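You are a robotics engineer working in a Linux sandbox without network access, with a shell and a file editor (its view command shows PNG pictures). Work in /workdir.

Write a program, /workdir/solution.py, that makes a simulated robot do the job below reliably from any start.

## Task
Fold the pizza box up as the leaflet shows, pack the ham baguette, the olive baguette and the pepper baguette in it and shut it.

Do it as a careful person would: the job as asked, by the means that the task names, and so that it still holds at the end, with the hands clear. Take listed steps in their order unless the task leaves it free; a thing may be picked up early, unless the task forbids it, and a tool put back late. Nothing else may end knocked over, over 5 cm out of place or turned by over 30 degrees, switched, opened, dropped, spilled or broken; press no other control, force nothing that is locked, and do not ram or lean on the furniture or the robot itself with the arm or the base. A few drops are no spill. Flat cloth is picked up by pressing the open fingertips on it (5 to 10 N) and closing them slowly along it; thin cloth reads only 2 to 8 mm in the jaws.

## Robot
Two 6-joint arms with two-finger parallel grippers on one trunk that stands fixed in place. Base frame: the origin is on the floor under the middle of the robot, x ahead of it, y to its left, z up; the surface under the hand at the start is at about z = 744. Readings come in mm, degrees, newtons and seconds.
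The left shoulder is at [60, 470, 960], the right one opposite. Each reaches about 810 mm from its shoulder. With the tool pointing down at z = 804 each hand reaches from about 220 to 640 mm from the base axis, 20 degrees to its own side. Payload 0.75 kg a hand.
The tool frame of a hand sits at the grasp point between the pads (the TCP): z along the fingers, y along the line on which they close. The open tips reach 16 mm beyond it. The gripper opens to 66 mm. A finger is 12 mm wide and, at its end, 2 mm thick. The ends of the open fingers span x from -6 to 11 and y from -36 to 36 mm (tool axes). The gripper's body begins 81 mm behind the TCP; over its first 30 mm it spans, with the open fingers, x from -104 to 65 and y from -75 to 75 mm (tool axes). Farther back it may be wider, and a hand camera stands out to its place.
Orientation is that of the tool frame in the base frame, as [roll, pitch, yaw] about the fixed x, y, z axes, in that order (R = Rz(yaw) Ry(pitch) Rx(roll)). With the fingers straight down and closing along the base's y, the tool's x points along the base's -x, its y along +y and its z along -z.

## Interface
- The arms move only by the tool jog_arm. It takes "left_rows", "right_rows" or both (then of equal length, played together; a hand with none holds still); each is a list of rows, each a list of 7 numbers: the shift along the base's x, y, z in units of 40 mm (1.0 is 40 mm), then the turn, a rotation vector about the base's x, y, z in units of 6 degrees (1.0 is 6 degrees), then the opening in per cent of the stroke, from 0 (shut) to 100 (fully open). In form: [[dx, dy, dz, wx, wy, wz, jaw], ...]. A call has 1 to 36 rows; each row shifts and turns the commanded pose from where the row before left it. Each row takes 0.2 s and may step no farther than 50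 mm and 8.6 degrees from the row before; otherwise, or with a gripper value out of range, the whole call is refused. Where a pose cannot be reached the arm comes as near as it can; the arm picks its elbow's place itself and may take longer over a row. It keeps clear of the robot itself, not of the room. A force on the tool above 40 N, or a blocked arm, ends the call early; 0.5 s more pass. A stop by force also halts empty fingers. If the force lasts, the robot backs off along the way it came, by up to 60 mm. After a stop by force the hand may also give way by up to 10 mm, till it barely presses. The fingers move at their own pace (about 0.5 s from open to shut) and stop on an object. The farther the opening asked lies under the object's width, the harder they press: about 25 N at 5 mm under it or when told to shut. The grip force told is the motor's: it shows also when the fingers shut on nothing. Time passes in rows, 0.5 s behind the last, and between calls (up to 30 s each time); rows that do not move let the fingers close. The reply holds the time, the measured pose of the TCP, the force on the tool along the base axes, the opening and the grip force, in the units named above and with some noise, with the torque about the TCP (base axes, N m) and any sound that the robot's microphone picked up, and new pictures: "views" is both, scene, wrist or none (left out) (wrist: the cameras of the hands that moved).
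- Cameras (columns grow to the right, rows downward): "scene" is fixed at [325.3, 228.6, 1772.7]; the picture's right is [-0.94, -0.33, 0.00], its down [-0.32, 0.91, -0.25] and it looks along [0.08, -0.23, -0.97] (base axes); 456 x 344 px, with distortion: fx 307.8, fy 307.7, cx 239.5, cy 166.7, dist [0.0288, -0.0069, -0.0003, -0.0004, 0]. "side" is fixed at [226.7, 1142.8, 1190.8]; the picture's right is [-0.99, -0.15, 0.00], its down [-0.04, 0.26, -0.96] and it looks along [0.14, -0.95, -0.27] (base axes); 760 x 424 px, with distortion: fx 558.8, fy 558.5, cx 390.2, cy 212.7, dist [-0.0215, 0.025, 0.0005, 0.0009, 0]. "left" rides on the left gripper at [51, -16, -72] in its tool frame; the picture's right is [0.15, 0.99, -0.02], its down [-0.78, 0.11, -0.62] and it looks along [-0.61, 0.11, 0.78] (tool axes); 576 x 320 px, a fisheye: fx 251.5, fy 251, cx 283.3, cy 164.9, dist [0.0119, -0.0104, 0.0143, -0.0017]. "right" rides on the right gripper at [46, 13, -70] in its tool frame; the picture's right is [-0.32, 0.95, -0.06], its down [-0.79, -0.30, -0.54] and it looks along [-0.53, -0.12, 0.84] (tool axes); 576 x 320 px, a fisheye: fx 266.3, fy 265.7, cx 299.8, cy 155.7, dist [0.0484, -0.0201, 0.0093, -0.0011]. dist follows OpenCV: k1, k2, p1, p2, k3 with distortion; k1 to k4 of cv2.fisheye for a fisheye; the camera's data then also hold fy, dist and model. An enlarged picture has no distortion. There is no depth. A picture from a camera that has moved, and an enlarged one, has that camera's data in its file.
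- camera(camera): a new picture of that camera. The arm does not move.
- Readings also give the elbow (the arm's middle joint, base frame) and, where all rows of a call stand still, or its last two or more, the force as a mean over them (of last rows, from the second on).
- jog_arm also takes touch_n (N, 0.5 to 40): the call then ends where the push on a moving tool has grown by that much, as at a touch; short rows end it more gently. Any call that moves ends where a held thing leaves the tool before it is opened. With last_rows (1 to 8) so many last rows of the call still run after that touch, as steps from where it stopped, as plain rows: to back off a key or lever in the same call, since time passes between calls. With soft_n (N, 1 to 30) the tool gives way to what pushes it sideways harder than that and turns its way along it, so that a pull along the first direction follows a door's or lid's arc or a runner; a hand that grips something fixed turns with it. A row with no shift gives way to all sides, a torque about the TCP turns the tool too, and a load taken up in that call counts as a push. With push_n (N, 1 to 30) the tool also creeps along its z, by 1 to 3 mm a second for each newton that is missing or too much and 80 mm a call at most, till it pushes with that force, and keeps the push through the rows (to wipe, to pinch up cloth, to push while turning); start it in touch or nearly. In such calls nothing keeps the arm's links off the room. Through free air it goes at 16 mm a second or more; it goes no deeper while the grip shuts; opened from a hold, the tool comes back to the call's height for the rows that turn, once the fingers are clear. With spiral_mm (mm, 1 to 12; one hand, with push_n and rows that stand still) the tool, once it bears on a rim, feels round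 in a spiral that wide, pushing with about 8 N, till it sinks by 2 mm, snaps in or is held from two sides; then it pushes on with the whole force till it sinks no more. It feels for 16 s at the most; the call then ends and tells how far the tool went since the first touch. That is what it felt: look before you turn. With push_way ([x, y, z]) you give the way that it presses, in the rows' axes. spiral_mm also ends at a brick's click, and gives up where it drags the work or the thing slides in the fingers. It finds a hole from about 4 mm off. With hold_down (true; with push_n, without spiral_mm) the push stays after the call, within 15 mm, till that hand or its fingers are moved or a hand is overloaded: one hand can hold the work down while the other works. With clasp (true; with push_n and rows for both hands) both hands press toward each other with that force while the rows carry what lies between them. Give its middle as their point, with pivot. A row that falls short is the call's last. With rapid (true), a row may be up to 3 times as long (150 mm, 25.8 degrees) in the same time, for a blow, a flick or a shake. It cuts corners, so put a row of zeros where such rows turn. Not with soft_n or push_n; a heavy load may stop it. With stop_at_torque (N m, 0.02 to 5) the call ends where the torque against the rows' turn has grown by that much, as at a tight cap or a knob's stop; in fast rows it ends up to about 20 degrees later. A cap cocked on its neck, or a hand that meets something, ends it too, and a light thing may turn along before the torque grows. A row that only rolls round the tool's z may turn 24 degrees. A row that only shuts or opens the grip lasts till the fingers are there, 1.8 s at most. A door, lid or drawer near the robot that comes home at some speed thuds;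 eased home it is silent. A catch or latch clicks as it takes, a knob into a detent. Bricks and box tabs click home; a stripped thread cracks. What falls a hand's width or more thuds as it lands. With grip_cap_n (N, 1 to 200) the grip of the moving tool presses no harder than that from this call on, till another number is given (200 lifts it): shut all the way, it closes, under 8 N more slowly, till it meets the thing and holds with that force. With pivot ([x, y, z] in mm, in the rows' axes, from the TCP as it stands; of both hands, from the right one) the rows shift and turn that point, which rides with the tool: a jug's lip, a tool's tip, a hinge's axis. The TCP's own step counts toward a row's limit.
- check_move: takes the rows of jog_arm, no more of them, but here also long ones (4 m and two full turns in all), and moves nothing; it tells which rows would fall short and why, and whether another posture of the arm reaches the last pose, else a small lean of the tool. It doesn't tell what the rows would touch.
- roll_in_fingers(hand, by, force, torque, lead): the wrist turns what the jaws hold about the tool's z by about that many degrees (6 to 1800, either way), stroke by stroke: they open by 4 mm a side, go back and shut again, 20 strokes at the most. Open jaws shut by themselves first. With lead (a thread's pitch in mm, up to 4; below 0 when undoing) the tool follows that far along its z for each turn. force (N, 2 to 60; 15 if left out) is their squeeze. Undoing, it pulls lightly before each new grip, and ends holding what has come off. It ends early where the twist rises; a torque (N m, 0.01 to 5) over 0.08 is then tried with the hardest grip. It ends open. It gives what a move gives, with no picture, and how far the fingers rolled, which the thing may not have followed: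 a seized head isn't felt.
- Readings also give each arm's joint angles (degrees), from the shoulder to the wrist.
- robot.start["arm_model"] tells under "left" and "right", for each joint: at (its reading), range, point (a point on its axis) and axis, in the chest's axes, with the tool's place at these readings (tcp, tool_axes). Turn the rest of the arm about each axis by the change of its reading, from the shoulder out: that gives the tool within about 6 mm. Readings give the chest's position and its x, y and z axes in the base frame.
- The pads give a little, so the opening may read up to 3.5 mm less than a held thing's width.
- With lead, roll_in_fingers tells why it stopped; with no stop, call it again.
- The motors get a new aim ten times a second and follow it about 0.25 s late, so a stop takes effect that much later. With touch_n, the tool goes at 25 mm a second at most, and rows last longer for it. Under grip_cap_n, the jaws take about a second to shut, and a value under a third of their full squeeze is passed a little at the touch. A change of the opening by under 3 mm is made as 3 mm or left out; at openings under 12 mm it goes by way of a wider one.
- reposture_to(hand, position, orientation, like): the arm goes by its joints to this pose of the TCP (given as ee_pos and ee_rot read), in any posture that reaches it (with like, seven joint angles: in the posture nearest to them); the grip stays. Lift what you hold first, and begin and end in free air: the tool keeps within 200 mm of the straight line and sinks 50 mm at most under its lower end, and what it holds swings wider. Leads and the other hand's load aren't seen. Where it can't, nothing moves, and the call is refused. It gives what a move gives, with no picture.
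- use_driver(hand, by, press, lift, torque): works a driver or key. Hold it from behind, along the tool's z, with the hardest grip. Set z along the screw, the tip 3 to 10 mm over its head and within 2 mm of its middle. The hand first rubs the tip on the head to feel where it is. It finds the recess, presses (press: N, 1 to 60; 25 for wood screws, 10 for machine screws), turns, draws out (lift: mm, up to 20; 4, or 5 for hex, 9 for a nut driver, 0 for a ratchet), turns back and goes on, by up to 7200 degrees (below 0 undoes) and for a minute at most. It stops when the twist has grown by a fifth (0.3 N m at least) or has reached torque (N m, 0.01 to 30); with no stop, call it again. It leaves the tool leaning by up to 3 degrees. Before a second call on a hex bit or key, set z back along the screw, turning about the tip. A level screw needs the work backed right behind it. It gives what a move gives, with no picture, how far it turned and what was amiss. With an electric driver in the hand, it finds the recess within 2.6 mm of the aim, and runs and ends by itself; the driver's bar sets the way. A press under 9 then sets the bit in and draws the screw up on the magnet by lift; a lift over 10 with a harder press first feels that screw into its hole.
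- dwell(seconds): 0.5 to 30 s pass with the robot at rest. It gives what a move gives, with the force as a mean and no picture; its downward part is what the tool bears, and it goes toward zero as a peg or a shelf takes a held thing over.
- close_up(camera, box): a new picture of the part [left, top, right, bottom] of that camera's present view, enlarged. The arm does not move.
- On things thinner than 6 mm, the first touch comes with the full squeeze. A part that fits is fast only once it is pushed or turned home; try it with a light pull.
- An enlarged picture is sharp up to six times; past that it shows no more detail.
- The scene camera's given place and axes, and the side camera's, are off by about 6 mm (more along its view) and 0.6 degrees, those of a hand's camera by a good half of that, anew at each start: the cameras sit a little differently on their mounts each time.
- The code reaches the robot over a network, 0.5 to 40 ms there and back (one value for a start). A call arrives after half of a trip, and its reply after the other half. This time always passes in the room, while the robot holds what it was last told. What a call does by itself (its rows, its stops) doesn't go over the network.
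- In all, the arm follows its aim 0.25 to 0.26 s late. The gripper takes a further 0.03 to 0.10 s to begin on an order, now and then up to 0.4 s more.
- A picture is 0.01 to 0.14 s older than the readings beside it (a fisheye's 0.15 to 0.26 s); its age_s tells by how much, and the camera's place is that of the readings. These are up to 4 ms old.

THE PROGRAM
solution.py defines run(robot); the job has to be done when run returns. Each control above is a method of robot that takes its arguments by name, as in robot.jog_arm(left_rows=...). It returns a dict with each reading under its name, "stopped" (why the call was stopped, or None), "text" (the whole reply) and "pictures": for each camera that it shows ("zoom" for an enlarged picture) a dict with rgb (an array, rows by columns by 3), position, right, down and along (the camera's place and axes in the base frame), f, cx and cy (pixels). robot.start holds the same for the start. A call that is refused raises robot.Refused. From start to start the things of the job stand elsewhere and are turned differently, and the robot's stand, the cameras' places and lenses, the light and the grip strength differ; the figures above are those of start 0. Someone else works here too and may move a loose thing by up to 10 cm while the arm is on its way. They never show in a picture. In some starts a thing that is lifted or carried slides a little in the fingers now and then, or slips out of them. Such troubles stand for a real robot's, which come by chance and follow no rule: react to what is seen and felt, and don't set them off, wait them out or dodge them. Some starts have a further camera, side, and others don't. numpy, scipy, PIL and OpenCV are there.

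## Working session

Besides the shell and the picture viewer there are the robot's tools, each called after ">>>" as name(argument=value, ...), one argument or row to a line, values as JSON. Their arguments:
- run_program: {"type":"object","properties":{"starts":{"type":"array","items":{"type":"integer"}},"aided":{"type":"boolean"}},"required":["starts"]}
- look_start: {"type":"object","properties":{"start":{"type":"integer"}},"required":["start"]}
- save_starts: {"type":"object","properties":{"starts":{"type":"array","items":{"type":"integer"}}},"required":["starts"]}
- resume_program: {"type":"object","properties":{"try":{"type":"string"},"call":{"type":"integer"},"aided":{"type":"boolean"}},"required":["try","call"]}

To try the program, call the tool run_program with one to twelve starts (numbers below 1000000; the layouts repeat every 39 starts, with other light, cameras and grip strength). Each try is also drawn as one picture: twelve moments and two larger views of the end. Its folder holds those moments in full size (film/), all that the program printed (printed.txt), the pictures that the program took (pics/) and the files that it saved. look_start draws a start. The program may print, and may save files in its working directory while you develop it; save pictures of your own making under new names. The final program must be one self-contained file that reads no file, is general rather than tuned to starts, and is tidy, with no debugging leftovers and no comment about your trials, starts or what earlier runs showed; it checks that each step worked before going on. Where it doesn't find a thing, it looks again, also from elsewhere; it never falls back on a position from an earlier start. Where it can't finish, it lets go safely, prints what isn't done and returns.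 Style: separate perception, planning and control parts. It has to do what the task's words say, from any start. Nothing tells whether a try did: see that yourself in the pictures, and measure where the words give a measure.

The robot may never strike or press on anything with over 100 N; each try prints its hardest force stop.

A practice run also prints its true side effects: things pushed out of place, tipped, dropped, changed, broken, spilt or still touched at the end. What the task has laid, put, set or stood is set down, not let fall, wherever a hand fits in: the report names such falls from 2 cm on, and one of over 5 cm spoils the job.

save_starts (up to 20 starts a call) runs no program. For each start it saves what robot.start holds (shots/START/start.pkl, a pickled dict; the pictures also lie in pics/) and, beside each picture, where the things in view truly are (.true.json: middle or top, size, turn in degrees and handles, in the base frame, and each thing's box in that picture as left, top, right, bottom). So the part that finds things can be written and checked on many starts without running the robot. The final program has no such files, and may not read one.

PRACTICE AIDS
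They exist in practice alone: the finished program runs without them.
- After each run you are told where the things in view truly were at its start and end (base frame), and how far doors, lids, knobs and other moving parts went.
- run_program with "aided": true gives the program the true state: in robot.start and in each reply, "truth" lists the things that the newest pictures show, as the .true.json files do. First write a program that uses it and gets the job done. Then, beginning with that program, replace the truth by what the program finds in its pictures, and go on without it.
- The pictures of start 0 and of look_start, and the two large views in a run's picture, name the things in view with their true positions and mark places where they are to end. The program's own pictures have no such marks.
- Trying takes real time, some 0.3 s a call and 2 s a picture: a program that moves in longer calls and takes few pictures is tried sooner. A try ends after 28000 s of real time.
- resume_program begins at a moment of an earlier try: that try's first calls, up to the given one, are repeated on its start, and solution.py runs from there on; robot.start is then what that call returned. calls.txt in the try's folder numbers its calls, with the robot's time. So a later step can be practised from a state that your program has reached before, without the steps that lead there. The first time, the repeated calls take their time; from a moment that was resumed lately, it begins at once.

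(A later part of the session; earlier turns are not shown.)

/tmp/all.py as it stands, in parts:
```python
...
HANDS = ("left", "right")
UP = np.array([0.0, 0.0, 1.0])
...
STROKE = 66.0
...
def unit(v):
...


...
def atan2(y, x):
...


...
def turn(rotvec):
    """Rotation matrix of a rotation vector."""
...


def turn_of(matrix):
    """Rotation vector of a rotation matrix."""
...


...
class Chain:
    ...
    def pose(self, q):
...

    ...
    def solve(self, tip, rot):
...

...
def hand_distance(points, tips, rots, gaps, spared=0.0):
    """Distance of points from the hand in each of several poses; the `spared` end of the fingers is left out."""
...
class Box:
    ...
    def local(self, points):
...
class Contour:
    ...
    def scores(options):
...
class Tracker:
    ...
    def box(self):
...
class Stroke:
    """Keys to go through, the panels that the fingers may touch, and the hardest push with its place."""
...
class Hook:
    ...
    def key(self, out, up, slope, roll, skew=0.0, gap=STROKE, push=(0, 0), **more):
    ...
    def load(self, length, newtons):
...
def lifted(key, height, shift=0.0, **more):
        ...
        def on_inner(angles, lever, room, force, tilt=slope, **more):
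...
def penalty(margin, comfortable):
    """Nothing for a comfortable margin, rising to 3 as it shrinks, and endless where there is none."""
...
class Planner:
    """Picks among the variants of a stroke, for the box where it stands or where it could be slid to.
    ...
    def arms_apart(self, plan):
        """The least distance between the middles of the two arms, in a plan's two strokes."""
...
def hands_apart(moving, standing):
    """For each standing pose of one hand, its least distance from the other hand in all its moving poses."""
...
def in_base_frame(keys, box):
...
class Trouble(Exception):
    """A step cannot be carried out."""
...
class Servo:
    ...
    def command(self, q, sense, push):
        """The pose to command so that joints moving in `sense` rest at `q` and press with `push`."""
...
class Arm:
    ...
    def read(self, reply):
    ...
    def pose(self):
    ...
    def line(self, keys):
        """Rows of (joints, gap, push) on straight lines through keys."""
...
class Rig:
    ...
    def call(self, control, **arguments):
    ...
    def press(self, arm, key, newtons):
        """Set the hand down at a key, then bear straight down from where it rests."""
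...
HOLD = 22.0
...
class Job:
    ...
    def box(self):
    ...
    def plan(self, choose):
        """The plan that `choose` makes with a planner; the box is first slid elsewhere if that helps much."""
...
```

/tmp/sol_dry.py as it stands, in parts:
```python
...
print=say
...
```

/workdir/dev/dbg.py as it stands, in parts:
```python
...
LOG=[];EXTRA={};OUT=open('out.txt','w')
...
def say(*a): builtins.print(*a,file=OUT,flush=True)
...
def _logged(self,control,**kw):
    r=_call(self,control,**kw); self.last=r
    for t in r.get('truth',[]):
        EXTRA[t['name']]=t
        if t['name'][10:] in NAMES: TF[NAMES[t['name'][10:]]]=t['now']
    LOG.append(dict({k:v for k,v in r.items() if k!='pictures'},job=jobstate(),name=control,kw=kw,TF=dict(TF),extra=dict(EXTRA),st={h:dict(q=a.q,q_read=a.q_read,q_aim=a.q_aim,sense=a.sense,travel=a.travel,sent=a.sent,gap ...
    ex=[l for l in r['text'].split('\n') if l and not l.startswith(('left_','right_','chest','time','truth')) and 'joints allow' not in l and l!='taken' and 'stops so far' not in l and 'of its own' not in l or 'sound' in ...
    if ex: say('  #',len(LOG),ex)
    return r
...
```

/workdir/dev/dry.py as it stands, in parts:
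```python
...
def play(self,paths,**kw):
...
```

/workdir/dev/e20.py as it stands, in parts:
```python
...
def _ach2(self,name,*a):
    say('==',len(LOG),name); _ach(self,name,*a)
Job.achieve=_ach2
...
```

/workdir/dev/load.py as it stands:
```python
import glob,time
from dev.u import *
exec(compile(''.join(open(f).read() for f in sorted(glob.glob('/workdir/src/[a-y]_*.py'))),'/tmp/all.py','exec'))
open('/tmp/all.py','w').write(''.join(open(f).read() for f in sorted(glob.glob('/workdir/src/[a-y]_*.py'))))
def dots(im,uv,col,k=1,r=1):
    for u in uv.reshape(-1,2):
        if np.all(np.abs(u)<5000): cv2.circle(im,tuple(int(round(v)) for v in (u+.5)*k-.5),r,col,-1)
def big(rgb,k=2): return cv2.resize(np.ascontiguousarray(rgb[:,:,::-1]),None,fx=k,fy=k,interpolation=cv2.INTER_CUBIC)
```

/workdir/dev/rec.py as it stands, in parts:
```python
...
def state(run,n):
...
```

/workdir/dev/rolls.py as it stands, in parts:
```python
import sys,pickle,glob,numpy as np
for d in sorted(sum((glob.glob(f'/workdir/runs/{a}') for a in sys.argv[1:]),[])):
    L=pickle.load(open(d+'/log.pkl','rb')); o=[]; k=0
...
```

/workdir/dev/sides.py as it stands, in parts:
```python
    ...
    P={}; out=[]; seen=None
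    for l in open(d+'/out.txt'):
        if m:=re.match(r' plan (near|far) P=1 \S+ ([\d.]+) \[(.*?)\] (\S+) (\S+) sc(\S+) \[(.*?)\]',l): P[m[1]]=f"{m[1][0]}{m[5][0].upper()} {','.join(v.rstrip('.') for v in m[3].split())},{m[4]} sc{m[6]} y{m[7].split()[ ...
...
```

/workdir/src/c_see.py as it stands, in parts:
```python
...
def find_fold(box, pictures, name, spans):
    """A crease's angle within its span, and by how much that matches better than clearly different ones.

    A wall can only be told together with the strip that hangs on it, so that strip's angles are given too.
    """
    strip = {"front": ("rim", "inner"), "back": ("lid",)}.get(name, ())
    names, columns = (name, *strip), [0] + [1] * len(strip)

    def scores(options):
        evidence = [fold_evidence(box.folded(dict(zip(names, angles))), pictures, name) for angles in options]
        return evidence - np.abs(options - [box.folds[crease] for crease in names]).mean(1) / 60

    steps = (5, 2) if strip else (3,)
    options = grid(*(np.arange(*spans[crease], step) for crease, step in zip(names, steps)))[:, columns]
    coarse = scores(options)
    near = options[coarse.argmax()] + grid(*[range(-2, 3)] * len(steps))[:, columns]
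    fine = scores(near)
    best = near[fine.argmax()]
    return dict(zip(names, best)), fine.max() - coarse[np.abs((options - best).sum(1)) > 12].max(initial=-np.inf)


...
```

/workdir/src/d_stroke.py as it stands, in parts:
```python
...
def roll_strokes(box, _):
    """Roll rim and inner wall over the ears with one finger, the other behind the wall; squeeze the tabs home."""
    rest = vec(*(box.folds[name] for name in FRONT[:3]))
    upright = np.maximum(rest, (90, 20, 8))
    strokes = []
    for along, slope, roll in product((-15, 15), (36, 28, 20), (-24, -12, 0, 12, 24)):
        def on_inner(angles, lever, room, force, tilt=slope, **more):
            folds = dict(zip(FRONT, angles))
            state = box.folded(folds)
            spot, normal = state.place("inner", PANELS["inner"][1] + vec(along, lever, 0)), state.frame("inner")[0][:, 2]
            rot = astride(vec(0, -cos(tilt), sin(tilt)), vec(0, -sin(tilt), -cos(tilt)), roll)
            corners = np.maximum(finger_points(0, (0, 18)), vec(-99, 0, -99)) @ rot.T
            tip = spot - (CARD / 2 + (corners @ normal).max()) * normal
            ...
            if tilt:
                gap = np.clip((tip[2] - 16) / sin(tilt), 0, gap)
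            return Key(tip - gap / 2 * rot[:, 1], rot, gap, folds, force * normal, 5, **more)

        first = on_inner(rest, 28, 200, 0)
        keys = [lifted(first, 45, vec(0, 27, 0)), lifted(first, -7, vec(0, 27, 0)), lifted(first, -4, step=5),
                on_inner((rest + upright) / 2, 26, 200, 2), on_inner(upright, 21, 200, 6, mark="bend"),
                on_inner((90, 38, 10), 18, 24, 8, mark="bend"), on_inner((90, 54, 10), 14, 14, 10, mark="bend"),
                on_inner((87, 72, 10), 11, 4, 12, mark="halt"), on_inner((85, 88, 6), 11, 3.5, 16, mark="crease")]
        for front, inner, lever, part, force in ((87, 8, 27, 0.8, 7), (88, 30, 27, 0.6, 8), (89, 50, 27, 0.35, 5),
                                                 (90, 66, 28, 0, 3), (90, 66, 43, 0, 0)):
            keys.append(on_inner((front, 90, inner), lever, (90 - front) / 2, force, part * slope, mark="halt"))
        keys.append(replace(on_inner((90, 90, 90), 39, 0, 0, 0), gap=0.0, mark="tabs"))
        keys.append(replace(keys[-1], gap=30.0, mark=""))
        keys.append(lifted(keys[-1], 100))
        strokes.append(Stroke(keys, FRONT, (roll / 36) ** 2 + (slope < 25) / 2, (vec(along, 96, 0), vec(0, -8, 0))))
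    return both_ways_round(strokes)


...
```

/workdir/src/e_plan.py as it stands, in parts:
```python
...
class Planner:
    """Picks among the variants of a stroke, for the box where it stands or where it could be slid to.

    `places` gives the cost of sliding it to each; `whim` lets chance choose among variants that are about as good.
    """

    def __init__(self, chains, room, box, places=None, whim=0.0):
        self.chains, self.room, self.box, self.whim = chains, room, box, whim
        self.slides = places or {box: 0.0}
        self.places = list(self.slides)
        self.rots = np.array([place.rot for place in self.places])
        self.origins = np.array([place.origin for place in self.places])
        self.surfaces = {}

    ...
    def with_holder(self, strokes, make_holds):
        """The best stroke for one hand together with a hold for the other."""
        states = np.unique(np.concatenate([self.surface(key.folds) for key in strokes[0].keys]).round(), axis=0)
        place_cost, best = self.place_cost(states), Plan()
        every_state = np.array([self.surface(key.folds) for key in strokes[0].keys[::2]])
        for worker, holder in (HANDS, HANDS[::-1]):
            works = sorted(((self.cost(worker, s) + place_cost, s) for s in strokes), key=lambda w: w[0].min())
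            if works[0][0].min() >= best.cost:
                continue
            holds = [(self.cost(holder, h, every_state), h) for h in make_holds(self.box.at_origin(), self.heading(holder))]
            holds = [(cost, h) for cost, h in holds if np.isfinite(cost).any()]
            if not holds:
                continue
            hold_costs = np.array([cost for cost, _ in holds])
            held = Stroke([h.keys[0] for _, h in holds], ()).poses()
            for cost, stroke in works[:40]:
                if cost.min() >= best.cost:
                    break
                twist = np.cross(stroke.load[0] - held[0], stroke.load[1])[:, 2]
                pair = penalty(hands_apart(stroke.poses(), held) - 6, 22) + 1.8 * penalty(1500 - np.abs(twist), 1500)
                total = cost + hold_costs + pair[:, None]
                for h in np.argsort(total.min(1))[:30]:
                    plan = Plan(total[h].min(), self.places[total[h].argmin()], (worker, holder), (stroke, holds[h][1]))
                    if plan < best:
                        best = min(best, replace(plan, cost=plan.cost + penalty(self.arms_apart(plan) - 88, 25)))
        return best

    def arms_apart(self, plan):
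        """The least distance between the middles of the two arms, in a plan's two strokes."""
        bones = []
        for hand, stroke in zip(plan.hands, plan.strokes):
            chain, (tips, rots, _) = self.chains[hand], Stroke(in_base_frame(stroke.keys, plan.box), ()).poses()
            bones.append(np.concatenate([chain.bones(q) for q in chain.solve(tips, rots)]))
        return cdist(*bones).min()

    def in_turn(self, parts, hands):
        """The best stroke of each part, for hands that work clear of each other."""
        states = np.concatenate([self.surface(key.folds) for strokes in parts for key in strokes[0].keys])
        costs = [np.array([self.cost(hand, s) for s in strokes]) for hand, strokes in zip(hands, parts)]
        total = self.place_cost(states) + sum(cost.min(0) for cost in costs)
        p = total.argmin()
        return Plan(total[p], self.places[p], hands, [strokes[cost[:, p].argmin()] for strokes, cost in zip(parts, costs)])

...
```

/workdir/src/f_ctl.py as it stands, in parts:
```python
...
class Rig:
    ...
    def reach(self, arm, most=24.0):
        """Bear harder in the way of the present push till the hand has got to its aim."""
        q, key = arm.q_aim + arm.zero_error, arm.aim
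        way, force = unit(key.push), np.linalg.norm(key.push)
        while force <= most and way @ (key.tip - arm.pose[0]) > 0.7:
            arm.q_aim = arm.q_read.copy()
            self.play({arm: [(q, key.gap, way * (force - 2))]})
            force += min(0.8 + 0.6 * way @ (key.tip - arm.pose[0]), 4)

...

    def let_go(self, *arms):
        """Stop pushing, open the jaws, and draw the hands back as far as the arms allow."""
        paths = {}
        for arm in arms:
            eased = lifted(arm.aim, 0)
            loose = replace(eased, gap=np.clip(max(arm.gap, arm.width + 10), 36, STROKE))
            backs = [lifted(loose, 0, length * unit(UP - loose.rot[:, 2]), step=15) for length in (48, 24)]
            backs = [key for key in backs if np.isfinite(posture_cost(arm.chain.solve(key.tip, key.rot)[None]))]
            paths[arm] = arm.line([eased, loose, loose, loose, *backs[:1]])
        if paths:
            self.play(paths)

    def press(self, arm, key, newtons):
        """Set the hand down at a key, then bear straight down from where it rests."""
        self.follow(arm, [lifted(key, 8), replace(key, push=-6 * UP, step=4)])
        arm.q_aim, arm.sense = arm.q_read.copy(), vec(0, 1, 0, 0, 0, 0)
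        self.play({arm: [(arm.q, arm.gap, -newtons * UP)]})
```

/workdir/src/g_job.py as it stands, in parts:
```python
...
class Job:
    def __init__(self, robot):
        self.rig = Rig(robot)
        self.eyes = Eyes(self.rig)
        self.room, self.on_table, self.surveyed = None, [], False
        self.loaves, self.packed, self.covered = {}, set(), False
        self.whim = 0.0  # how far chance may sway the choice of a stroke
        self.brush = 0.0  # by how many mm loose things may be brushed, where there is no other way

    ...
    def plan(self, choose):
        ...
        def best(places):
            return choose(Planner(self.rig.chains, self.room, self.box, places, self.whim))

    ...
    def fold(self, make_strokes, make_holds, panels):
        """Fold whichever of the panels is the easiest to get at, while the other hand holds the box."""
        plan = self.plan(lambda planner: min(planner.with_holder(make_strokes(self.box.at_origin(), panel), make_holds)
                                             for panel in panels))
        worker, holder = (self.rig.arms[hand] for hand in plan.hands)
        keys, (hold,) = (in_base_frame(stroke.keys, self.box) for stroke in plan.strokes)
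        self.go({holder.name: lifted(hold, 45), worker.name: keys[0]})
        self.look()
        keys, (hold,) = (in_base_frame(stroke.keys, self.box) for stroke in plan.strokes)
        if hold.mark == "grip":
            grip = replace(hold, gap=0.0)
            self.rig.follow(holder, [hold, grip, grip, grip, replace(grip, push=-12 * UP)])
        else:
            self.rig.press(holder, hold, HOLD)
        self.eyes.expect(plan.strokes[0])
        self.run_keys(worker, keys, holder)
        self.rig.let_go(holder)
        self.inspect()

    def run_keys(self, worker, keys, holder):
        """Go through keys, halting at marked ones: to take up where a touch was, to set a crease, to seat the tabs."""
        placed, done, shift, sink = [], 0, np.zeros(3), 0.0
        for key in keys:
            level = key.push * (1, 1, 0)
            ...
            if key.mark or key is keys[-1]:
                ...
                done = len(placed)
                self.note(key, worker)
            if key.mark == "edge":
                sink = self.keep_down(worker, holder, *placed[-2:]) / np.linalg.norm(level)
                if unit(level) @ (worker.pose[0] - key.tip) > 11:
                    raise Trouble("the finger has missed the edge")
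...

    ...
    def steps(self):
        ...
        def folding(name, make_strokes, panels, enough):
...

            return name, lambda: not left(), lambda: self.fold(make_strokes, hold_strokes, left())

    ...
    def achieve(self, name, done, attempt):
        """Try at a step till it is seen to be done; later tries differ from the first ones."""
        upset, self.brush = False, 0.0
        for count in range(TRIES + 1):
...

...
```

```bash
cd /workdir && cat > dev/rt.py <<'E'
exec(open('/workdir/dev/rec.py').read())
import sys
run,n=sys.argv[1],int(sys.argv[2]); box,room,L=state(run,n-2); r=L[n-1]; p=L[n-2]
print(box.origin.round(),round(box.yaw),{k:round(v) for k,v in box.folds.items() if abs(v)>3})
print(r['text'][-300:])
for h in HANDS:
    tcp,rot=p['st'][h]['sent']; off=p['st'][h]['pose'][0]-(tcp+16*rot[:,2]); o=[]
    for row in r['kw'][h+'_rows'][:22]:
        tcp=tcp+40*np.array(row[:3]); rot=turn(6*np.array(row[3:6]))@rot; o.append('%d,%d,%d'%tuple(box.local(tcp+16*rot[:,2]+off)))
    print(h,(box.rot.T@p['st'][h]['pose'][1]).T.round(1).tolist(),p['st'][h]['q'].round(),' '.join(o))
for k,t in L[n+3]['extra'].items():
    if 'centre' in t: print(k,t['centre'],p['extra'][k]['centre'])
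E
./py dev/rt.py 058_start10 264; ls runs/058_start10/film; tail -c 900 runs/058_start10/printed.txt; sed -n 262,266p runs/058_start10/calls.txt | cut -c1-100
```

```text
[ 340. -132.  739.] -14 {'front': 85, 'rim': 88, 'inner': 6, 'far': 92, 'far front ear': 88, 'far back ear': -39, 'near': 81, 'near front ear': 75, 'near back ear': -13}
4.9]
left joints allow a turn about the tool's z of: [170.0, -170.0]
right joints allow a turn about the tool's z of: [170.0, -170.0]
chest position: [-0.1, -0.0, 960.1]
chest axes: [[1.0, 0.0, 0.0], [0.0, 1.0, 0.0], [0.0, 0.0, 1.0]]
heard: thud, thud, thud, thud
stops so far: 2, the hardest at 40 N
left [[1.0, 0.0, 0.2], [-0.0, -1.0, 0.3], [0.2, -0.2, -0.9]] [-56.  43.  69.  -4.  50. 139.] 25,132,93 37,157,102 48,182,111 57,207,120 64,233,128 70,259,136 75,284,144 78,310,152 80,336,159 80,361,167 78,387,174 76,411,180 72,436,187 67,459,193 60,483,199 52,505,205 43,527,210 33,548,215 22,568,220 11,587,225 -1,605,229 -15,622,233
right [[-0.0, 1.0, -0.0], [1.0, 0.0, -0.0], [-0.0, -0.0, -1.0]] [ 35.  29.  98.  -1.  55. 139.] 115,-96,75 133,-119,94 148,-143,112 161,-168,129 172,-195,146 180,-221,163 185,-249,179 188,-276,195 189,-303,210 186,-330,225 182,-356,239 175,-381,252 166,-405,265 166,-405,265 166,-405,265 166,-405,265 166,-405,265 166,-405,265 166,-405,265 166,-405,265 166,-405,265 166,-405,265
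pizza box [462.0, 780.0, 71.0] [339.0, -162.0, 776.0]
ham baguette [318.0, 188.0, 758.0] [318.0, 188.0, 758.0]
olive baguette [404.0, 149.0, 758.0] [404.0, 149.0, 758.0]
pepper baguette [474.0, 121.0, 758.0] [474.0, 121.0, 758.0]
pizza box left side [428.0, -182.0, 800.0] [428.0, -182.0, 800.0]
pizza box front wall [357.0, -59.0, 813.0] [357.0, -59.0, 813.0]
pizza box left front ear [415.0, -85.0, 813.0] [415.0, -85.0, 813.0]
pizza box wall top [358.0, -52.0, 838.0] [358.0, -52.0, 838.0]
pizza box back wall [318.0, -280.0, 759.0] [318.0, -280.0, 759.0]
pizza box left back ear [425.0, -296.0, 783.0] [425.0, -296.0, 783.0]
pizza box right side [245.0, -149.0, 800.0] [245.0, -149.0, 800.0]
pizza box inner wall [356.0, -63.0, 862.0] [356.0, -63.0, 862.0]
leaflet [628.0, -237.0, 876.0] [628.0, -237.0, 876.0]
baking tray [390.0, 152.0, 749.0] [390.0, 152.0, 749.0]
pizza box right front ear [291.0, -61.0, 817.0] [291.0, -61.0, 817.0]
pizza box left lid wing [394.0, -404.0, 745.0] [394.0, -404.0, 745.0]
pizza box lid flap [132.0, -415.0, 745.0] [132.0, -415.0, 745.0]
pizza box lid [206.0, -331.0, 745.0] [206.0, -331.0, 745.0]
pizza box right lid wing [251.0, -410.0, 745.0] [251.0, -410.0, 745.0]
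pizza box right back ear [215.0, -221.0, 769.0] [215.0, -221.0, 769.0]
00_0s.png
01_45s.png
02_95s.png
03_176s.png
04_261s.png
05_395s.png
06_493s.png
07_501s.png
08_509s.png
09_517s.png
10_526s.png
11_533s.png
262 481.7 s jog_arm
263 484.0 s jog_arm
264 490.8 s jog_arm
265 490.8 s close_up
266 490.9 s camera
```

```bash
cd /workdir && cat > dev/rolls2.py <<'E'
exec(open('/workdir/dev/rec.py').read())
import sys
for d in sorted(sum((glob.glob(f'/workdir/runs/{a}') for a in sys.argv[1:]),[])):
    T=open(d+'/out.txt').read(); m=re.search(r'== (\d+) locking.*?\n(\d+) crease',T,re.S)
    if not m: continue
    n=int(m[2]); box,_,L=state(d.split('/')[-1],n-1); o=[]
    h=max(HANDS,key=lambda h:box.local(L[n-1]['st'][h]['pose'][0])[1]); z=box.rot.T@L[n-1]['st'][h]['aim'][1][:,2]
    k=next(i for i in range(n,n+20) if L[i]['name']=='dwell')
    for i in (n-3,n-2,n-1,k,k+1,k+2):
        s=L[i]['st'][h]; e=(s['pose'][0]-s['aim'][0])@box.rot; o.append('%d,%d e%d,%d'%tuple(np.round([L[i]['TF']['front'],L[i]['TF']['rim'],e[1],e[2]])))
    print(d.split('/')[-1][1:].replace('start',''),h[0],'s%d r%d'%(round(atan2(-z[1],-z[2])),round(np.degrees(np.arcsin(z[0])))),'|'.join(o))
E
./py dev/rolls2.py '054*' '055*' '058*'
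```

```text
54_13 l s28 r-12 91,60 e3,-2|91,76 e0,-1|90,92 e-1,-1|90,92 e-1,-2|91,92 e2,-1|91,91 e0,7
54_20 l s28 r12 91,53 e3,-1|91,79 e-1,-2|89,98 e0,-3|90,98 e0,-3|90,97 e5,-3|90,99 e3,0
54_32 l s36 r0 91,53 e6,-2|91,68 e3,1|89,97 e2,-2|89,97 e2,-2|90,97 e3,-3|90,98 e2,0
54_34 l s28 r0 91,50 e3,0|90,65 e-1,2|86,95 e1,-2|86,95 e1,-2|90,96 e3,-3|90,98 e2,2
54_43 l s36 r-12 92,44 e5,-2|91,58 e3,1|89,96 e2,-4|89,97 e2,-4|89,96 e2,-4|89,98 e1,-1
54_6 l s28 r12 91,9 e16,-4|91,2 e14,-5|91,2 e14,-2|91,2 e13,-2|90,2 e28,2|51,1 e-2,-5
54_64 l s28 r-12 91,45 e5,-2|91,62 e2,-1|89,95 e2,-5|89,97 e2,-5|90,96 e5,-5|91,99 e3,0
55_1 l s28 r0 91,61 e0,-2|87,76 e-1,-1|86,95 e0,-4|87,97 e0,-5|87,98 e3,-4|88,98 e1,0
55_2 l s20 r-12 91,51 e-1,1|86,75 e-1,0|84,94 e0,-2|85,95 e0,-3|87,97 e3,-3|88,98 e1,1
55_3 l s28 r-12 91,61 e1,-2|89,78 e-2,-1|86,95 e0,-2|86,95 e0,-2|89,97 e1,-3|89,98 e1,0
55_34 l s28 r0 91,53 e0,0|90,63 e-3,2|84,94 e1,-2|84,94 e1,-2|90,96 e3,-3|90,98 e1,2
55_5 l s28 r-12 91,52 e2,-1|90,65 e0,0|88,97 e0,-3|88,97 e0,-4|90,96 e2,-4|90,98 e0,0
55_6 l s36 r12 91,54 e1,0|91,74 e-2,-1|90,96 e-3,-4|90,97 e-3,-4|90,97 e2,-4|90,99 e2,1
55_76 l s28 r-12 91,52 e0,-1|90,64 e-2,1|87,93 e-1,-3|87,96 e-1,-4|91,96 e3,-4|91,99 e1,1
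58_10 l s20 r24 91,56 e-3,1|90,65 e-6,3|90,66 e-5,6|90,67 e-4,6|86,74 e1,12|89,74 e-1,21
58_11 l s36 r-12 91,55 e0,-2|90,65 e-3,1|88,97 e0,-5|88,97 e0,-5|88,96 e1,-4|88,98 e1,-2
58_14 l s20 r-12 92,56 e2,-1|90,73 e-1,0|88,97 e0,-3|88,98 e0,-3|89,97 e2,-3|90,98 e0,0
58_15 l s36 r-12 91,55 e-1,0|87,74 e-2,1|85,95 e-2,-1|86,95 e-2,-2|88,97 e2,-3|88,98 e1,0
58_16 l s28 r-12 88,64 e-3,-1|86,86 e-2,-5|86,94 e-1,-4|86,95 e-1,-5|87,98 e2,-5|88,98 e1,-2
58_3 l s28 r-12 91,63 e1,-2|90,80 e-2,-1|87,97 e0,-3|87,98 e0,-3|89,97 e2,-3|89,98 e1,-2
58_44 l s28 r-12 91,52 e1,-1|90,62 e-2,1|85,95 e0,-4|85,95 e-1,-4|88,97 e3,-4|89,98 e1,1
58_45 l s28 r12 91,60 e1,-3|89,77 e-2,-2|88,97 e0,-6|88,98 e0,-6|87,97 e4,-5|88,98 e3,-2
58_7 l s36 r12 90,79 e-3,-3|90,97 e-2,-7|90,96 e1,-5|90,96 e1,-5|90,97 e3,-9|90,98 e3,-6
58_73 l s28 r0 91,53 e-1,0|90,67 e-4,2|86,95 e-2,-3|87,97 e-3,-4|87,98 e3,-3|88,98 e1,0
58_82 l s36 r0 91,54 e-1,1|84,73 e0,1|83,94 e1,-3|83,94 e1,-3|85,94 e4,-2|86,90 e2,1
58_9 l s20 r-12 91,60 e1,-1|91,72 e-2,1|88,95 e-1,-2|88,96 e-1,-2|90,97 e1,-4|90,99 e0,1
```

```bash
cd /workdir && cat > dev/errs.py <<'E'
exec(open('/workdir/dev/rec.py').read())
import sys,collections
R=collections.defaultdict(list)
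for d in sorted(sum((glob.glob(f'/workdir/runs/{a}') for a in sys.argv[1:]),[])):
    T=open(d+'/out.txt').read(); L=pickle.load(open(d+'/log.pkl','rb')); S=[(int(a),b) for a,b in re.findall(r'== (\d+) (.*)',T)]+[(len(L),'')]
    for (a,name),(b,_) in zip(S,S[1:]):
        e=[(round(np.linalg.norm(L[i]['st'][h]['pose'][0]-L[i]['st'][h]['aim'][0])),i+1) for i in range(a,b) for h in HANDS if L[i] and L[i]['name']=='jog_arm' and h+'_rows' in L[i]['kw'] and L[i]['kw'].get('grip_cap_n')!=200]
        if e: R[name[:22]].append((*max(e),d.split('start')[1]))
for k,v in R.items(): v.sort(reverse=True); print(k,' '.join(f'{e}({s}:{n})' for e,n,s in v[:4]),[e for e,_,_ in v[4:]])
E
./py dev/errs.py '058*'
```

```text
finding the things 7(9:1) 6(3:1) 6(14:1) 5(73:1) [5, 4, 4, 3, 3, 3, 2, 1]
raising the sides 23(45:103) 10(16:58) 9(15:64) 9(73:58) [8, 8, 8, 7, 7, 7, 6, 6]
turning the front ears 9(82:181) 9(14:118) 8(10:160) 8(73:157) [8, 7, 7, 6, 4, 4, 4, 3]
raising the front wall 6(11:164) 5(7:179) 4(82:204) 4(73:191) [4, 4, 4, 4, 3, 3, 3, 3]
locking the front wall 45(10:221) 10(7:218) 9(45:238) 6(44:249) [6, 6, 6, 6, 5, 5, 5, 5]
turning the back ears  48(7:326) 48(45:291) 48(15:282) 5(82:295) [5, 4, 4, 4, 3, 3, 3]
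raising the back wall 19(15:314) 8(44:311) 6(82:320) 6(73:304) [5, 5, 4, 4, 4]
turning the wings in 6(82:335) 5(14:307) 5(3:290) 4(44:363) [4, 4, 3, 3]
creasing the wings 9(3:384) 8(44:440) 8(82:399) 8(9:376) [8, 7, 7, 6]
turning the flap in 7(3:428) 6(44:454) 6(14:433) 5(9:390) [5, 4, 3, 3]
packing the ham baguet 8(82:558) 6(16:379) 5(44:486) 5(3:460) [4, 4, 4, 4]
packing the olive bagu 8(11:421) 6(16:390) 4(82:574) 4(44:501) [4, 3, 3, 3]
packing the pepper bag 20(14:490) 8(3:490) 7(44:516) 5(82:594) [4, 4, 3, 2]
shutting the box 5(73:547) 5(16:448) 4(82:631) 4(44:540) [4, 4, 4, 4]
```

```bash
cd /workdir && cp -r src old/src_v6 && cat dev/ed.py && cat mk && grep -n "check_move\|def \|class " dev/dry*.py | head -40
```

```text
def sub(f,*pairs):
    f='/workdir/'+(f if '/' in f else 'src/'+f.removesuffix('.py')+'.py'); s=open(f).read()
    for a,b in zip(pairs[::2],pairs[1::2]):
        assert s.count(a)==1,(f,s.count(a),a); s=s.replace(a,b)
    open(f,'w').write(s)
def cut(f,a,b,new):
    f='/workdir/'+(f if '/' in f else 'src/'+f.removesuffix('.py')+'.py'); s=open(f).read(); i=s.index(a); j=s.index(b,i+1) if b else len(s)
    open(f,'w').write(s[:i]+new+s[j:])
#!/bin/bash
cd /workdir; cat src/[a-y]_*.py dev/dbg.py > solution.py
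[ -n "$RES" ] && python3 dev/res.py $RES >> solution.py
cat "$@" >> solution.py; python3 -m py_compile solution.py
10:class Fake:
11:    class Refused(Exception): pass
12:    def __init__(s): s.start=start(n%39)
13:    def __getattr__(s,k):
14:        def f(**kw):
20:def play(self,paths,**kw):
26:def rk(self,w,keys,*a):
33:def upd(self,views,*a,**k):
36:def fb(self):
43:def st(self,*a): self.rig.clicks=2; _st(self,*a)
45:def snap(*a,**k): pass
46:def savelog(): pass
47:def jobstate(): pass
```

```bash
cd /workdir && sed -n 10,32p dev/dry.py; cat > /tmp/e.py <<'E'
from dev.ed import *
cut('f_ctl','    def let_go(self','    def press(self','''    def allows(self, ways):
        """Whether the robot would take its hands, one after the other, through keys ({arm: keys})."""
        rows = {arm: [] for arm in ways}
        for arm, keys in ways.items():
            joints = [arm.chain.solve(key.tip, key.rot) - arm.zero_error for key in keys]
            if not np.isfinite(joints).all():
                return False
            poses = [arm.sent, *(arm.servo.command(q, 0, key.push) for q, key in zip(joints, keys))]
            for (a, b), other in product(zip(poses, poses[1:]), ways):
                move = np.r_[(b[0] - a[0]) / 40, turn_of(b[1] @ a[1].T) / 6] * (other is arm)
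                rows[other].append([*move.tolist(), other.jaw])
        reply = self.call("check_move", **{arm.name + "_rows": r for arm, r in rows.items()})
        return "short by" not in reply["text"]

    def let_go(self, *arms):
        """Stop pushing, open the jaws, and draw each hand back by the first way that is open to it."""
        paths, backs = {}, []
        for arm in arms:
            eased = lifted(arm.aim, 0)
            loose = replace(eased, gap=np.clip(max(arm.gap, arm.width + 10), 36, STROKE))
            paths[arm] = arm.line([eased, loose, loose, loose])
            backs.append([(arm, lifted(loose, 0, length * unit(rise * UP - loose.rot[:, 2]), step=15))
                          for length, rise in product((48, 24), (1, 9, 0))])
        if paths:
            self.play(paths)
        for arm, back in chain(*zip(*backs)):
            if arm in paths and self.allows({arm: [back]}):
                self.play({arm: arm.line([back])})
                del paths[arm]

''')
sub('f_ctl','for arm, back in chain(*zip(*backs)):','for arm, back in sum(zip(*backs), ()):')
sub('g_job','''        keys, (hold,) = (in_base_frame(stroke.keys, self.box) for stroke in plan.strokes)
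        if hold.mark == "grip":''','''        keys, (hold,) = (in_base_frame(stroke.keys, self.box) for stroke in plan.strokes)
        if not self.rig.allows({holder: [replace(hold, push=-HOLD * UP)], worker: keys}):
            self.berth += 8
            raise Trouble("the arms would be in each other's way")
        if hold.mark == "grip":''',
'''                self.note(key, worker)
            if key.mark == "edge":''','''                self.note(key, worker)
                if key.mark != "edge" and np.linalg.norm(worker.pose[0] - placed[-1].tip) > 15:
                    raise Trouble(f"the {worker.name} hand is held up")
            if key.mark == "edge":''',
'''        self.brush = 0.0  #''','''        self.berth = 0.0  # how many mm more than usual the hands keep apart
        self.brush = 0.0  #''',
'Planner(self.rig.chains, self.room, self.box, places, self.whim))','Planner(self.rig.chains, self.room, self.box, places, self.whim, self.berth))',
'upset, self.brush = False, 0.0','upset, self.berth, self.brush = False, 0.0, 0.0')
sub('e_plan','''    `places` gives the cost of sliding it to each; `whim` lets chance choose among variants that are about as good.
''','''    `places` gives the cost of sliding it to each; `whim` lets chance choose among variants that are about as good;
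    `berth` keeps the hands so much farther apart.
''','''places=None, whim=0.0):
        self.chains, self.room, self.box, self.whim = chains, room, box, whim''','''places=None, whim=0.0, berth=0.0):
        self.chains, self.room, self.box, self.whim, self.berth = chains, room, box, whim, berth''',
'''                pair = penalty(hands_apart(stroke.poses(), held) - 6, 22) + 1.8 * penalty(1500 - np.abs(twist), 1500)
''','''                apart = hands_apart(stroke.poses(), held) - self.berth
                pair = penalty(apart - 6, 22) + 1.8 * penalty(1500 - np.abs(twist), 1500)
''','penalty(self.arms_apart(plan) - 88, 25)','penalty(self.arms_apart(plan) - self.berth, 25)')
cut('e_plan','    def arms_apart(self','    def in_turn','''    def arms_apart(self, plan):
        """The least room between either arm and the other one with its hand, in a plan's two strokes."""
        poses = [Stroke(in_base_frame(stroke.keys, plan.box), ()).poses() for stroke in plan.strokes]
        bones = [np.concatenate([self.chains[hand].bones(q) for q in self.chains[hand].solve(tips, rots)])
                 for hand, (tips, rots, _) in zip(plan.hands, poses)]
        return min(cdist(*bones).min() - 88, *(hand_distance(b, *p).min() - 42 for b, p in zip(bones, poses[::-1])))

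''')
sub('d_stroke','''on_inner((87, 72, 10), 11, 4, 12, mark="halt"), on_inner((85, 88, 6), 11, 3.5, 16, mark="crease")]''','''on_inner((87, 72, 10), 11, 9, 12, mark="halt"), on_inner((86, 84, 7), 11, 7, 15, mark="halt"),
                on_inner((85, 88, 6), 11, 3.5, 16, mark="crease")]''',
'''        keys.append(lifted(keys[-1], 100))
        strokes''','''        keys.append(lifted(keys[-1], 100))
        if rest.min() > 66:
            keys = keys[:-3:-1] + keys[-3:]
        strokes''',
'''    """Roll rim and inner wall over the ears with one finger, the other behind the wall; squeeze the tabs home."""''','''    """Roll rim and inner wall over the ears with one finger, the other behind the wall; squeeze the tabs home.

    A wall that is rolled already only gets the squeeze.
    """''')
sub('c_see','''    coarse = scores(options)
''','''    options = options[(options[:, -1] < 66) | (options[:, 0] > 75) | (not strip)]
    coarse = scores(options)
''','''so that strip's angles are given too.
''','''so that strip's angles are given too.
    The strip stays bent far only while it holds its wall upright.
''')
sub('dev/dbg.py',"    if ex: say(","    if ex and not(control=='check_move' and QUIET and 'short' not in r['text']): say(","LOG=[];","QUIET=False;LOG=[];")
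E
./py /tmp/e.py; cat dev/res.py
```

```text
class Fake:
    class Refused(Exception): pass
    def __init__(s): s.start=start(n%39)
    def __getattr__(s,k):
        def f(**kw):
            T[0]+=kw.get('seconds',0)+(k=='jog_arm')*(.5+.2*len(kw.get('left_rows',kw.get('right_rows',[]))))
            return dict(text='',time=T[0],stopped=None,pictures=dict(PICS,zoom=PICS['scene']))
        return f
PICS=start(n%39)['pictures']
_play=Rig.play
def play(self,paths,**kw):
    kw.pop('free',None); _play(self,paths,**kw)
    for a in paths: a.q_read=a.q_aim.copy(); a.width=44 if kw.get('grip_cap_n')==GENTLE_GRIP or kw.get('carrying') else a.gap
Rig.play=play
MAX={}
_rk=Job.run_keys
def rk(self,w,keys,*a):
    _rk(self,w,keys,*a)
    for k in keys:
        for p,v in k.folds.items(): MAX[p]=max(MAX.get(p,0),v)
    TF.update({p:90 if p in('front','rim','inner') and 'inner' in MAX else 35 if p=='back' else -1 if p=='lid' else .57*v for p,v in MAX.items()})
    if 'inner' in MAX: TF.update({p:89 for p in('far','near','far front ear','near front ear')})
Job.run_keys=rk; Job.note=lambda *a:None
# emits the state of run RUN after call N as source, for resume_program (job state: as it was when call N+1 returned)
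import sys,pickle,glob,base64,zlib,os
run,n=sys.argv[1].split(':'); n=int(n); d=glob.glob(f'/workdir/runs/{run}*')[0]; L=pickle.load(open(d+'/log.pkl','rb')); e=L[n-1]; nx=L[min(n,len(L)-1)]
st=d.split('start')[1].split('_')[0]; s=pickle.load(open(sorted(glob.glob(f'/workdir/runs/*start{st}/start.pkl')+glob.glob(f'/workdir/runs/*start{st}_*/start.pkl'))[-1],'rb'))
for h in e['st']: e['st'][h]['zero']=nx['st'][h]['zero']
print("RESUME=pickle.loads(__import__('zlib').decompress(__import__('base64').b64decode(%r)))"%base64.b64encode(zlib.compress(pickle.dumps(dict(n=n,st=e['st'],job=nx['job'],extra=e.get('extra'),TF=e.get('TF',{}),arm_model=s['arm_model'],cams={k:dict(v,rgb=v['rgb']*0+99) for k,v in s['pictures'].items() if k in('scene','side')})))))
```

```bash
cd /workdir && cat > /tmp/e.py <<'E'
from dev.ed import *
sub('f_ctl','''            eased = lifted(arm.aim, 0)
''','''            arm.q_aim = arm.q_read.copy()
            eased = lifted(arm.aim, 0)
''','''            if arm in paths and self.allows({arm: [back]}):
                self.play({arm: arm.line([back])})
                del paths[arm]
''','''            with suppress(Trouble):
                if arm in paths and self.allows({arm: [back]}):
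                    self.play({arm: arm.line([back])})
                    del paths[arm]
''')
sub('dev/dbg.py',"    say('==',len(LOG),name); _ach","    if name.startswith(UNTIL): raise Trouble('halt')\n    say('==',len(LOG),name); _ach","QUIET=False;","UNTIL='?';QUIET=True;")
E
./py /tmp/e.py; echo "UNTIL='turning the wings';QUIET=False" > /tmp/u.py; RES=058_start45:282 ./mk dev/e20.py /tmp/u.py; S=6 ./dry | tail -3
```

```text
 plan in_turn P=1 0.1s 2.4 [334.  20.] 0 left sc0.0 sc0.5 sc0.0
The box is folded, packed and shut.
dry end 6 550 calls 413 s; cpu 45Traceback (most recent call last):
  File "/tmp/e.py", line 13, in <module>
    sub('dev/dbg.py',"    say('==',len(LOG),name); _ach","    if name.startswith(UNTIL): raise Trouble('halt')\n    say('==',len(LOG),name); _ach","QUIET=False;","UNTIL='?';QUIET=True;")
    ~~~^^^^^^^^^^^^^^^^^^^^^^^^^^^^^^^^^^^^^^^^^^^^^^^^^^^^^^^^^^^^^^^^^^^^^^^^^^^^^^^^^^^^^^^^^^^^^^^^^^^^^^^^^^^^^^^^^^^^^^^^^^^^^^^^^^^^^^^^^^^^^^^^^^^^^^^^^^^^^^^^^^^^^^^^^^^^^^^^^^^
  File "/workdir/dev/ed.py", line 4, in sub
    assert s.count(a)==1,(f,s.count(a),a); s=s.replace(a,b)
           ^^^^^^^^^^^^^
AssertionError: ('/workdir/dev/dbg.py', 0, "    say('==',len(LOG),name); _ach")
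```

>>> resume_program(
  try="058_start45",
  call=282,
  aided=true,
)

```text
start 45: the program ran to its end; ended at 1242 s after 390 calls; force stops 0; side effects: none; picture: runs/059_start45/film.png
truly, at the start (base frame, mm): pizza box middle [344.0, -141.0, 734.0], turned 115.0 degrees; ham baguette middle [538.0, 272.0, 746.0], turned -157.0 degrees; pizza box inside top [343.0, -141.0, 735.0], turned 115.0 degrees; olive baguette middle [598.0, 202.0, 746.0], turned 46.0 degrees; pepper baguette middle [463.0, 323.0, 746.0], turned -145.0 degrees; pizza box right side middle [295.0, -36.0, 734.0], turned to 0.0 degrees (shut 90.0, open 0.0); pizza box right back ear middle [186.0, -87.0, 734.0], turned to 0.0 degrees (shut 90.0, open 0.0); pizza box back wall middle [235.0, -192.0, 734.0], turned to -0.0 degrees (shut 90.0, open 0.0); pizza box right front ear middle [406.0, 16.0, 734.0], turned to -0.0 degrees (shut 90.0, open 0.0); baking tray middle [534.0, 260.0, 738.0], turned 41.0 degrees; pizza box front wall middle [454.0, -89.0, 734.0], turned to -0.0 degrees (shut 90.0, open 0.0); pizza box wall top middle [478.0, -78.0, 734.0], turned to -0.0 degrees (shut 90.0, open 0.0); pizza box left side middle [393.0, -245.0, 734.0], turned to 0.0 degrees (shut 90.0, open 0.0); pizza box inner wall middle [503.0, -67.0, 734.0], turned to 0.0 degrees (shut 90.0, open 0.0); pizza box right lid wing middle [82.0, -146.0, 734.0], turned to 0.0 degrees (shut 90.0, open 0.0); pizza box left back ear middle [284.0, -296.0, 734.0], turned to 0.0 degrees (shut 90.0, open 0.0)
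truly, at the end (base frame, mm): pizza box middle [348.0, 19.0, 734.0], turned -177.0 degrees; ham baguette middle [347.0, 74.0, 745.0], turned -176.0 degrees; pizza box inside top [348.0, 18.0, 735.0], turned -177.0 degrees; olive baguette middle [348.0, 13.0, 745.0], turned 4.0 degrees; pepper baguette middle [355.0, -46.0, 745.0], turned -177.0 degrees; baking tray middle [537.0, 260.0, 738.0], turned 41.0 degrees; leaflet middle [677.0, -247.0, 865.0], turned -124.0 degrees; pizza box wall top middle [344.0, 113.0, 783.0], turned to 79.6 degrees (shut 90.0, open 0.0); pizza box left front ear middle [406.0, 116.0, 758.0], turned to 89.6 degrees (shut 90.0, open 0.0); pizza box front wall middle [343.0, 116.0, 758.0], turned to 89.5 degrees (shut 90.0, open 0.0); pizza box lid flap middle [344.0, 105.0, 764.0], turned to 89.4 degrees (shut 90.0, open 0.0); pizza box inner wall middle [344.0, 109.0, 760.0], turned to 99.5 degrees (shut 90.0, open 0.0); pizza box right front ear middle [281.0, 110.0, 758.0], turned to 89.6 degrees (shut 90.0, open 0.0); pizza box back wall middle [353.0, -77.0, 758.0], turned to 89.0 degrees (shut 90.0, open 0.0); pizza box left back ear middle [418.0, -71.0, 758.0], turned to 89.5 degrees (shut 90.0, open 0.0); pizza box right back ear middle [288.0, -77.0, 758.0], turned to 89.5 degrees (shut 90.0, open 0.0)
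truly, parts that move: pizza box right side turns from 90 (shut) to 0 (open) degrees: 0 at the start, 0 to 150.2 on the way, 89.1 at the end; pizza box right back ear turns from 90 (shut) to 0 (open) degrees: 0 at the start, -42.5 to 149.6 on the way, 89.5 at the end; pizza box back wall turns from 90 (shut) to 0 (open) degrees: -0 at the start, -0.5 to 90.5 on the way, 89 at the end; pizza box right front ear turns from 90 (shut) to 0 (open) degrees: -0 at the start, -42.6 to 138.7 on the way, 89.6 at the end; pizza box front wall turns from 90 (shut) to 0 (open) degrees: -0 at the start, -0 to 90.8 on the way, 89.5 at the end; pizza box wall top turns from 90 (shut) to 0 (open) degrees: -0 at the start, -0 to 98 on the way, 79.6 at the end; pizza box left side turns from 90 (shut) to 0 (open) degrees: 0 at the start, 0 to 144.6 on the way, 89.1 at the end; pizza box inner wall turns from 90 (shut) to 0 (open) degrees: 0 at the start, 0 to 109.7 on the way, 99.5 at the end
```

```bash
cd /workdir && grep -n "_ach2\|QUIET" dev/*.py | cut -c1-150; ./part 059_start45 280 340 230 | grep -v "^[0-9]* s[0-9]" | head -30
```

```text
dev/dbg.py:3:QUIET=False;LOG=[];EXTRA={};OUT=open('out.txt','w')
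dev/dbg.py:14:    if ex and not(control=='check_move' and QUIET and 'short' not in r['text']): say('  #',len(LOG),ex)
dev/e20.py:28:def _ach2(self,name,*a):
dev/e20.py:30:Job.achieve=_ach2
== 282 finding the things
== 282 raising the sides
== 282 turning the front ears in
== 282 raising the front wall
== 282 locking the front wall
== 282 turning the back ears in
 plan near back ear P=1 0.7s 8.1 [430. -28.] -36 left sc0.1 [-104. -123.] hold [50. 0.] [0. 0.]
286 room 3s -2,-4,-1 -2,-0,0 158 h-1,-2,0 o-0,-2,0 p-0,-2,-0
 plan near back ear P=526 2.2s 6.9 [346. 68.] 18 right sc0 [-104. -123.] hold [50. 0.] [0. 0.]
 plan near back ear P=2186 6.4s 6.8 [358. 68.] 15 right sc0 [-104. -123.] hold [50. 0.] [0. 0.]
 # 293 ['every row is in reach']
 plan near back ear P=1 0.7s 4.1 [360. 67.] 15 right sc0 [-104. -123.] hold [50. 0.] [0. 0.]
 # 303 ['every row is in reach']
307 crease t584 box=359,69,14 Rs=89 Ls=89 Rfe=90 Lfe=90 Rbe=149 Lbe=83 fw=90 wt=80 iw=100 | -1 -1 0 w41 g1 p0
 # 311 ['every row is in reach']
 fold near back ear: 89 (5) true 88
== 316 raising the back wall
 plan back P=1 0.0s None
320 room 3s -2,-5,-1 -2,-0,0 158 h-1,-2,0 o0,-2,0 p0,-2,-0
 plan back P=423 0.9s 1.9 [334. 42.] 14 right sc0 [ -34. -341.] hold [-25. -33.] [-0.2 -0.4]
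 # 327 ['every row is in reach']
 plan back P=1 0.4s 0.7 [336. 43.] 14 right sc0 [ -34. -341.] hold [-25. -33.] [-0.2 -0.4]
 # 337 ['every row is in reach']
```

```bash
cd /workdir && cat > /tmp/e.py <<'E'
from dev.ed import *
sub('f_ctl','''return "short by" not in reply["text"]''','''return "every row is in reach" in reply["text"]''')
sub('dev/e20.py',"    say('==',len(LOG),name); _ach","    if name.startswith(UNTIL): raise Trouble('halt')\n    say('==',len(LOG),name); _ach")
sub('dev/dbg.py',"QUIET=False;","UNTIL='?';","    if ex and not(control=='check_move' and QUIET and 'short' not in r['text'])","    if ex and ex!=['every row is in reach']")
sub('dev/dry.py',"dict(text='',","dict(text='every row is in reach'*(k=='check_move'),")
E
./py /tmp/e.py; ./part 058_start15 244 258 60; echo "UNTIL='turning the wings'" > /tmp/u.py; RES=058_start15:248 ./mk dev/e20.py /tmp/u.py; ./py dev/tr.py 058_start15 305 316 back lid near_back_ear far_back_ear | cut -c1-80
```

```text
245 s180/186 l35/35 d -4 1 -2 0 
250 s217/219 l31/31 d -3 1 -2 0 
 plan near back ear P=1 0.5s 3 [350. -14.] 14 right sc0 [-10
255 s179/180 l28/35 r95/101 d -4 1 -2 0 
n call back lid near_back_ear far_back_ear
305 j12 -0 1 74 87 | r at -2 -333 12 e 0 1 -1 w65/66 g2 p 0 11 -2 
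306 j6 -0 1 74 87 | r at -9 -331 12 e 0 1 -1 w65/66 g3 p 0 11 -2 
307 j5 -0 2 74 87 | r at -8 -334 31 e 1 2 1 w65/66 g1 p 0 6 0 
308 j6 -0 6 74 87 | r at -6 -330 66 e 3 0 1 w64/66 g0 p 0 2 0 
309 j6 -0 11 74 87 | r at -5 -305 117 e 3 -3 1 w64/66 g0 p 0 0 0 
310 j5 -0 13 74 87 | r at -3 -315 98 e 0 1 0 w2/0 g28 p 0 0 0 
311 j4 -0 29 74 87 | r at -8 -277 153 e 1 1 -4 w2/0 g28 p 0 -4 4 
312 j4 -0 43 75 87 | r at -6 -229 193 e 2 -1 -5 w2/0 g29 p 0 -4 6 
313 j4 -0 58 76 87 | r at -7 -166 221 e 1 -3 -3 w2/0 g29 p 0 -2 8 
314 j5 -0 81 76 87 | r at -5 -92 218 e 4 -13 -13 w2/0 g28 p 0 1 8 STOP
315 j8 10 56 74 87 | l at 2 -13 27 e 0 2 -3 w66/66 g0 p 0 0 0 | r at -2 -139 253
316 j20 10 56 74 87 | l at 208 481 271 e -3 3 -5 w66/66 g0 p 0 0 0 | r at -62 -6
```

```bash
cd /workdir && cat > dev/backs.py <<'E'
exec(open('/workdir/dev/rec.py').read())
import sys
o=[]
for d in sorted(sum((glob.glob(f'/workdir/runs/{a}') for a in sys.argv[1:]),[])):
    T=open(d+'/out.txt').read(); m=re.search(r'== (\d+) raising the back.*?== (\d+)',T,re.S)
    if not m: continue
    L=pickle.load(open(d+'/log.pkl','rb')); a,b=int(m[1]),int(m[2]); F=[l['TF'] for l in L[a:b] if l]
    if not F: continue
    box=state(d.split('/')[-1],a+1)[0]
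    o.append('%s:%d/%d,%d/%d lid%d→%d,%d'%(d.split('start')[1],*np.round([F[0]['near back ear'],box.folds['near back ear'],F[0]['far back ear'],box.folds['far back ear'],max(f['lid'] for f in F),F[-1]['back'],F[-1]['lid']])))
print(' | '.join(o))
E
./py dev/backs.py '05[3-9]*'
```

```text
12:85/85,87/89 lid12→35,8 | 25:90/92,86/87 lid11→35,7 | 37:84/87,85/89 lid12→34,8 | 4:85/85,89/90 lid12→35,8 | 8:79/81,84/86 lid19→33,16 | 13:79/81,88/87 lid20→33,20 | 20:87/88,88/91 lid12→34,-1 | 32:80/80,85/88 lid17→35,10 | 34:88/90,88/91 lid12→36,1 | 43:83/83,84/86 lid12→35,7 | 64:84/85,85/88 lid12→34,8 | 1:86/86,86/88 lid12→35,7 | 2:88/90,86/88 lid12→34,7 | 3:83/83,89/91 lid12→35,8 | 34:87/89,88/92 lid12→35,1 | 5:78/78,84/85 lid34→35,16 | 6:88/89,84/86 lid12→35,8 | 76:81/84,87/87 lid12→34,11 | 11:86/86,84/87 lid12→34,8 | 14:88/89,89/92 lid12→35,7 | 16:84/86,83/86 lid12→34,7 | 3:84/84,86/86 lid13→34,12 | 44:81/83,87/90 lid12→35,7 | 73:84/85,87/89 lid11→35,7 | 82:83/83,89/91 lid12→35,8 | 9:84/86,87/89 lid12→35,7 | 45:88/89,83/85 lid13→34,10
```

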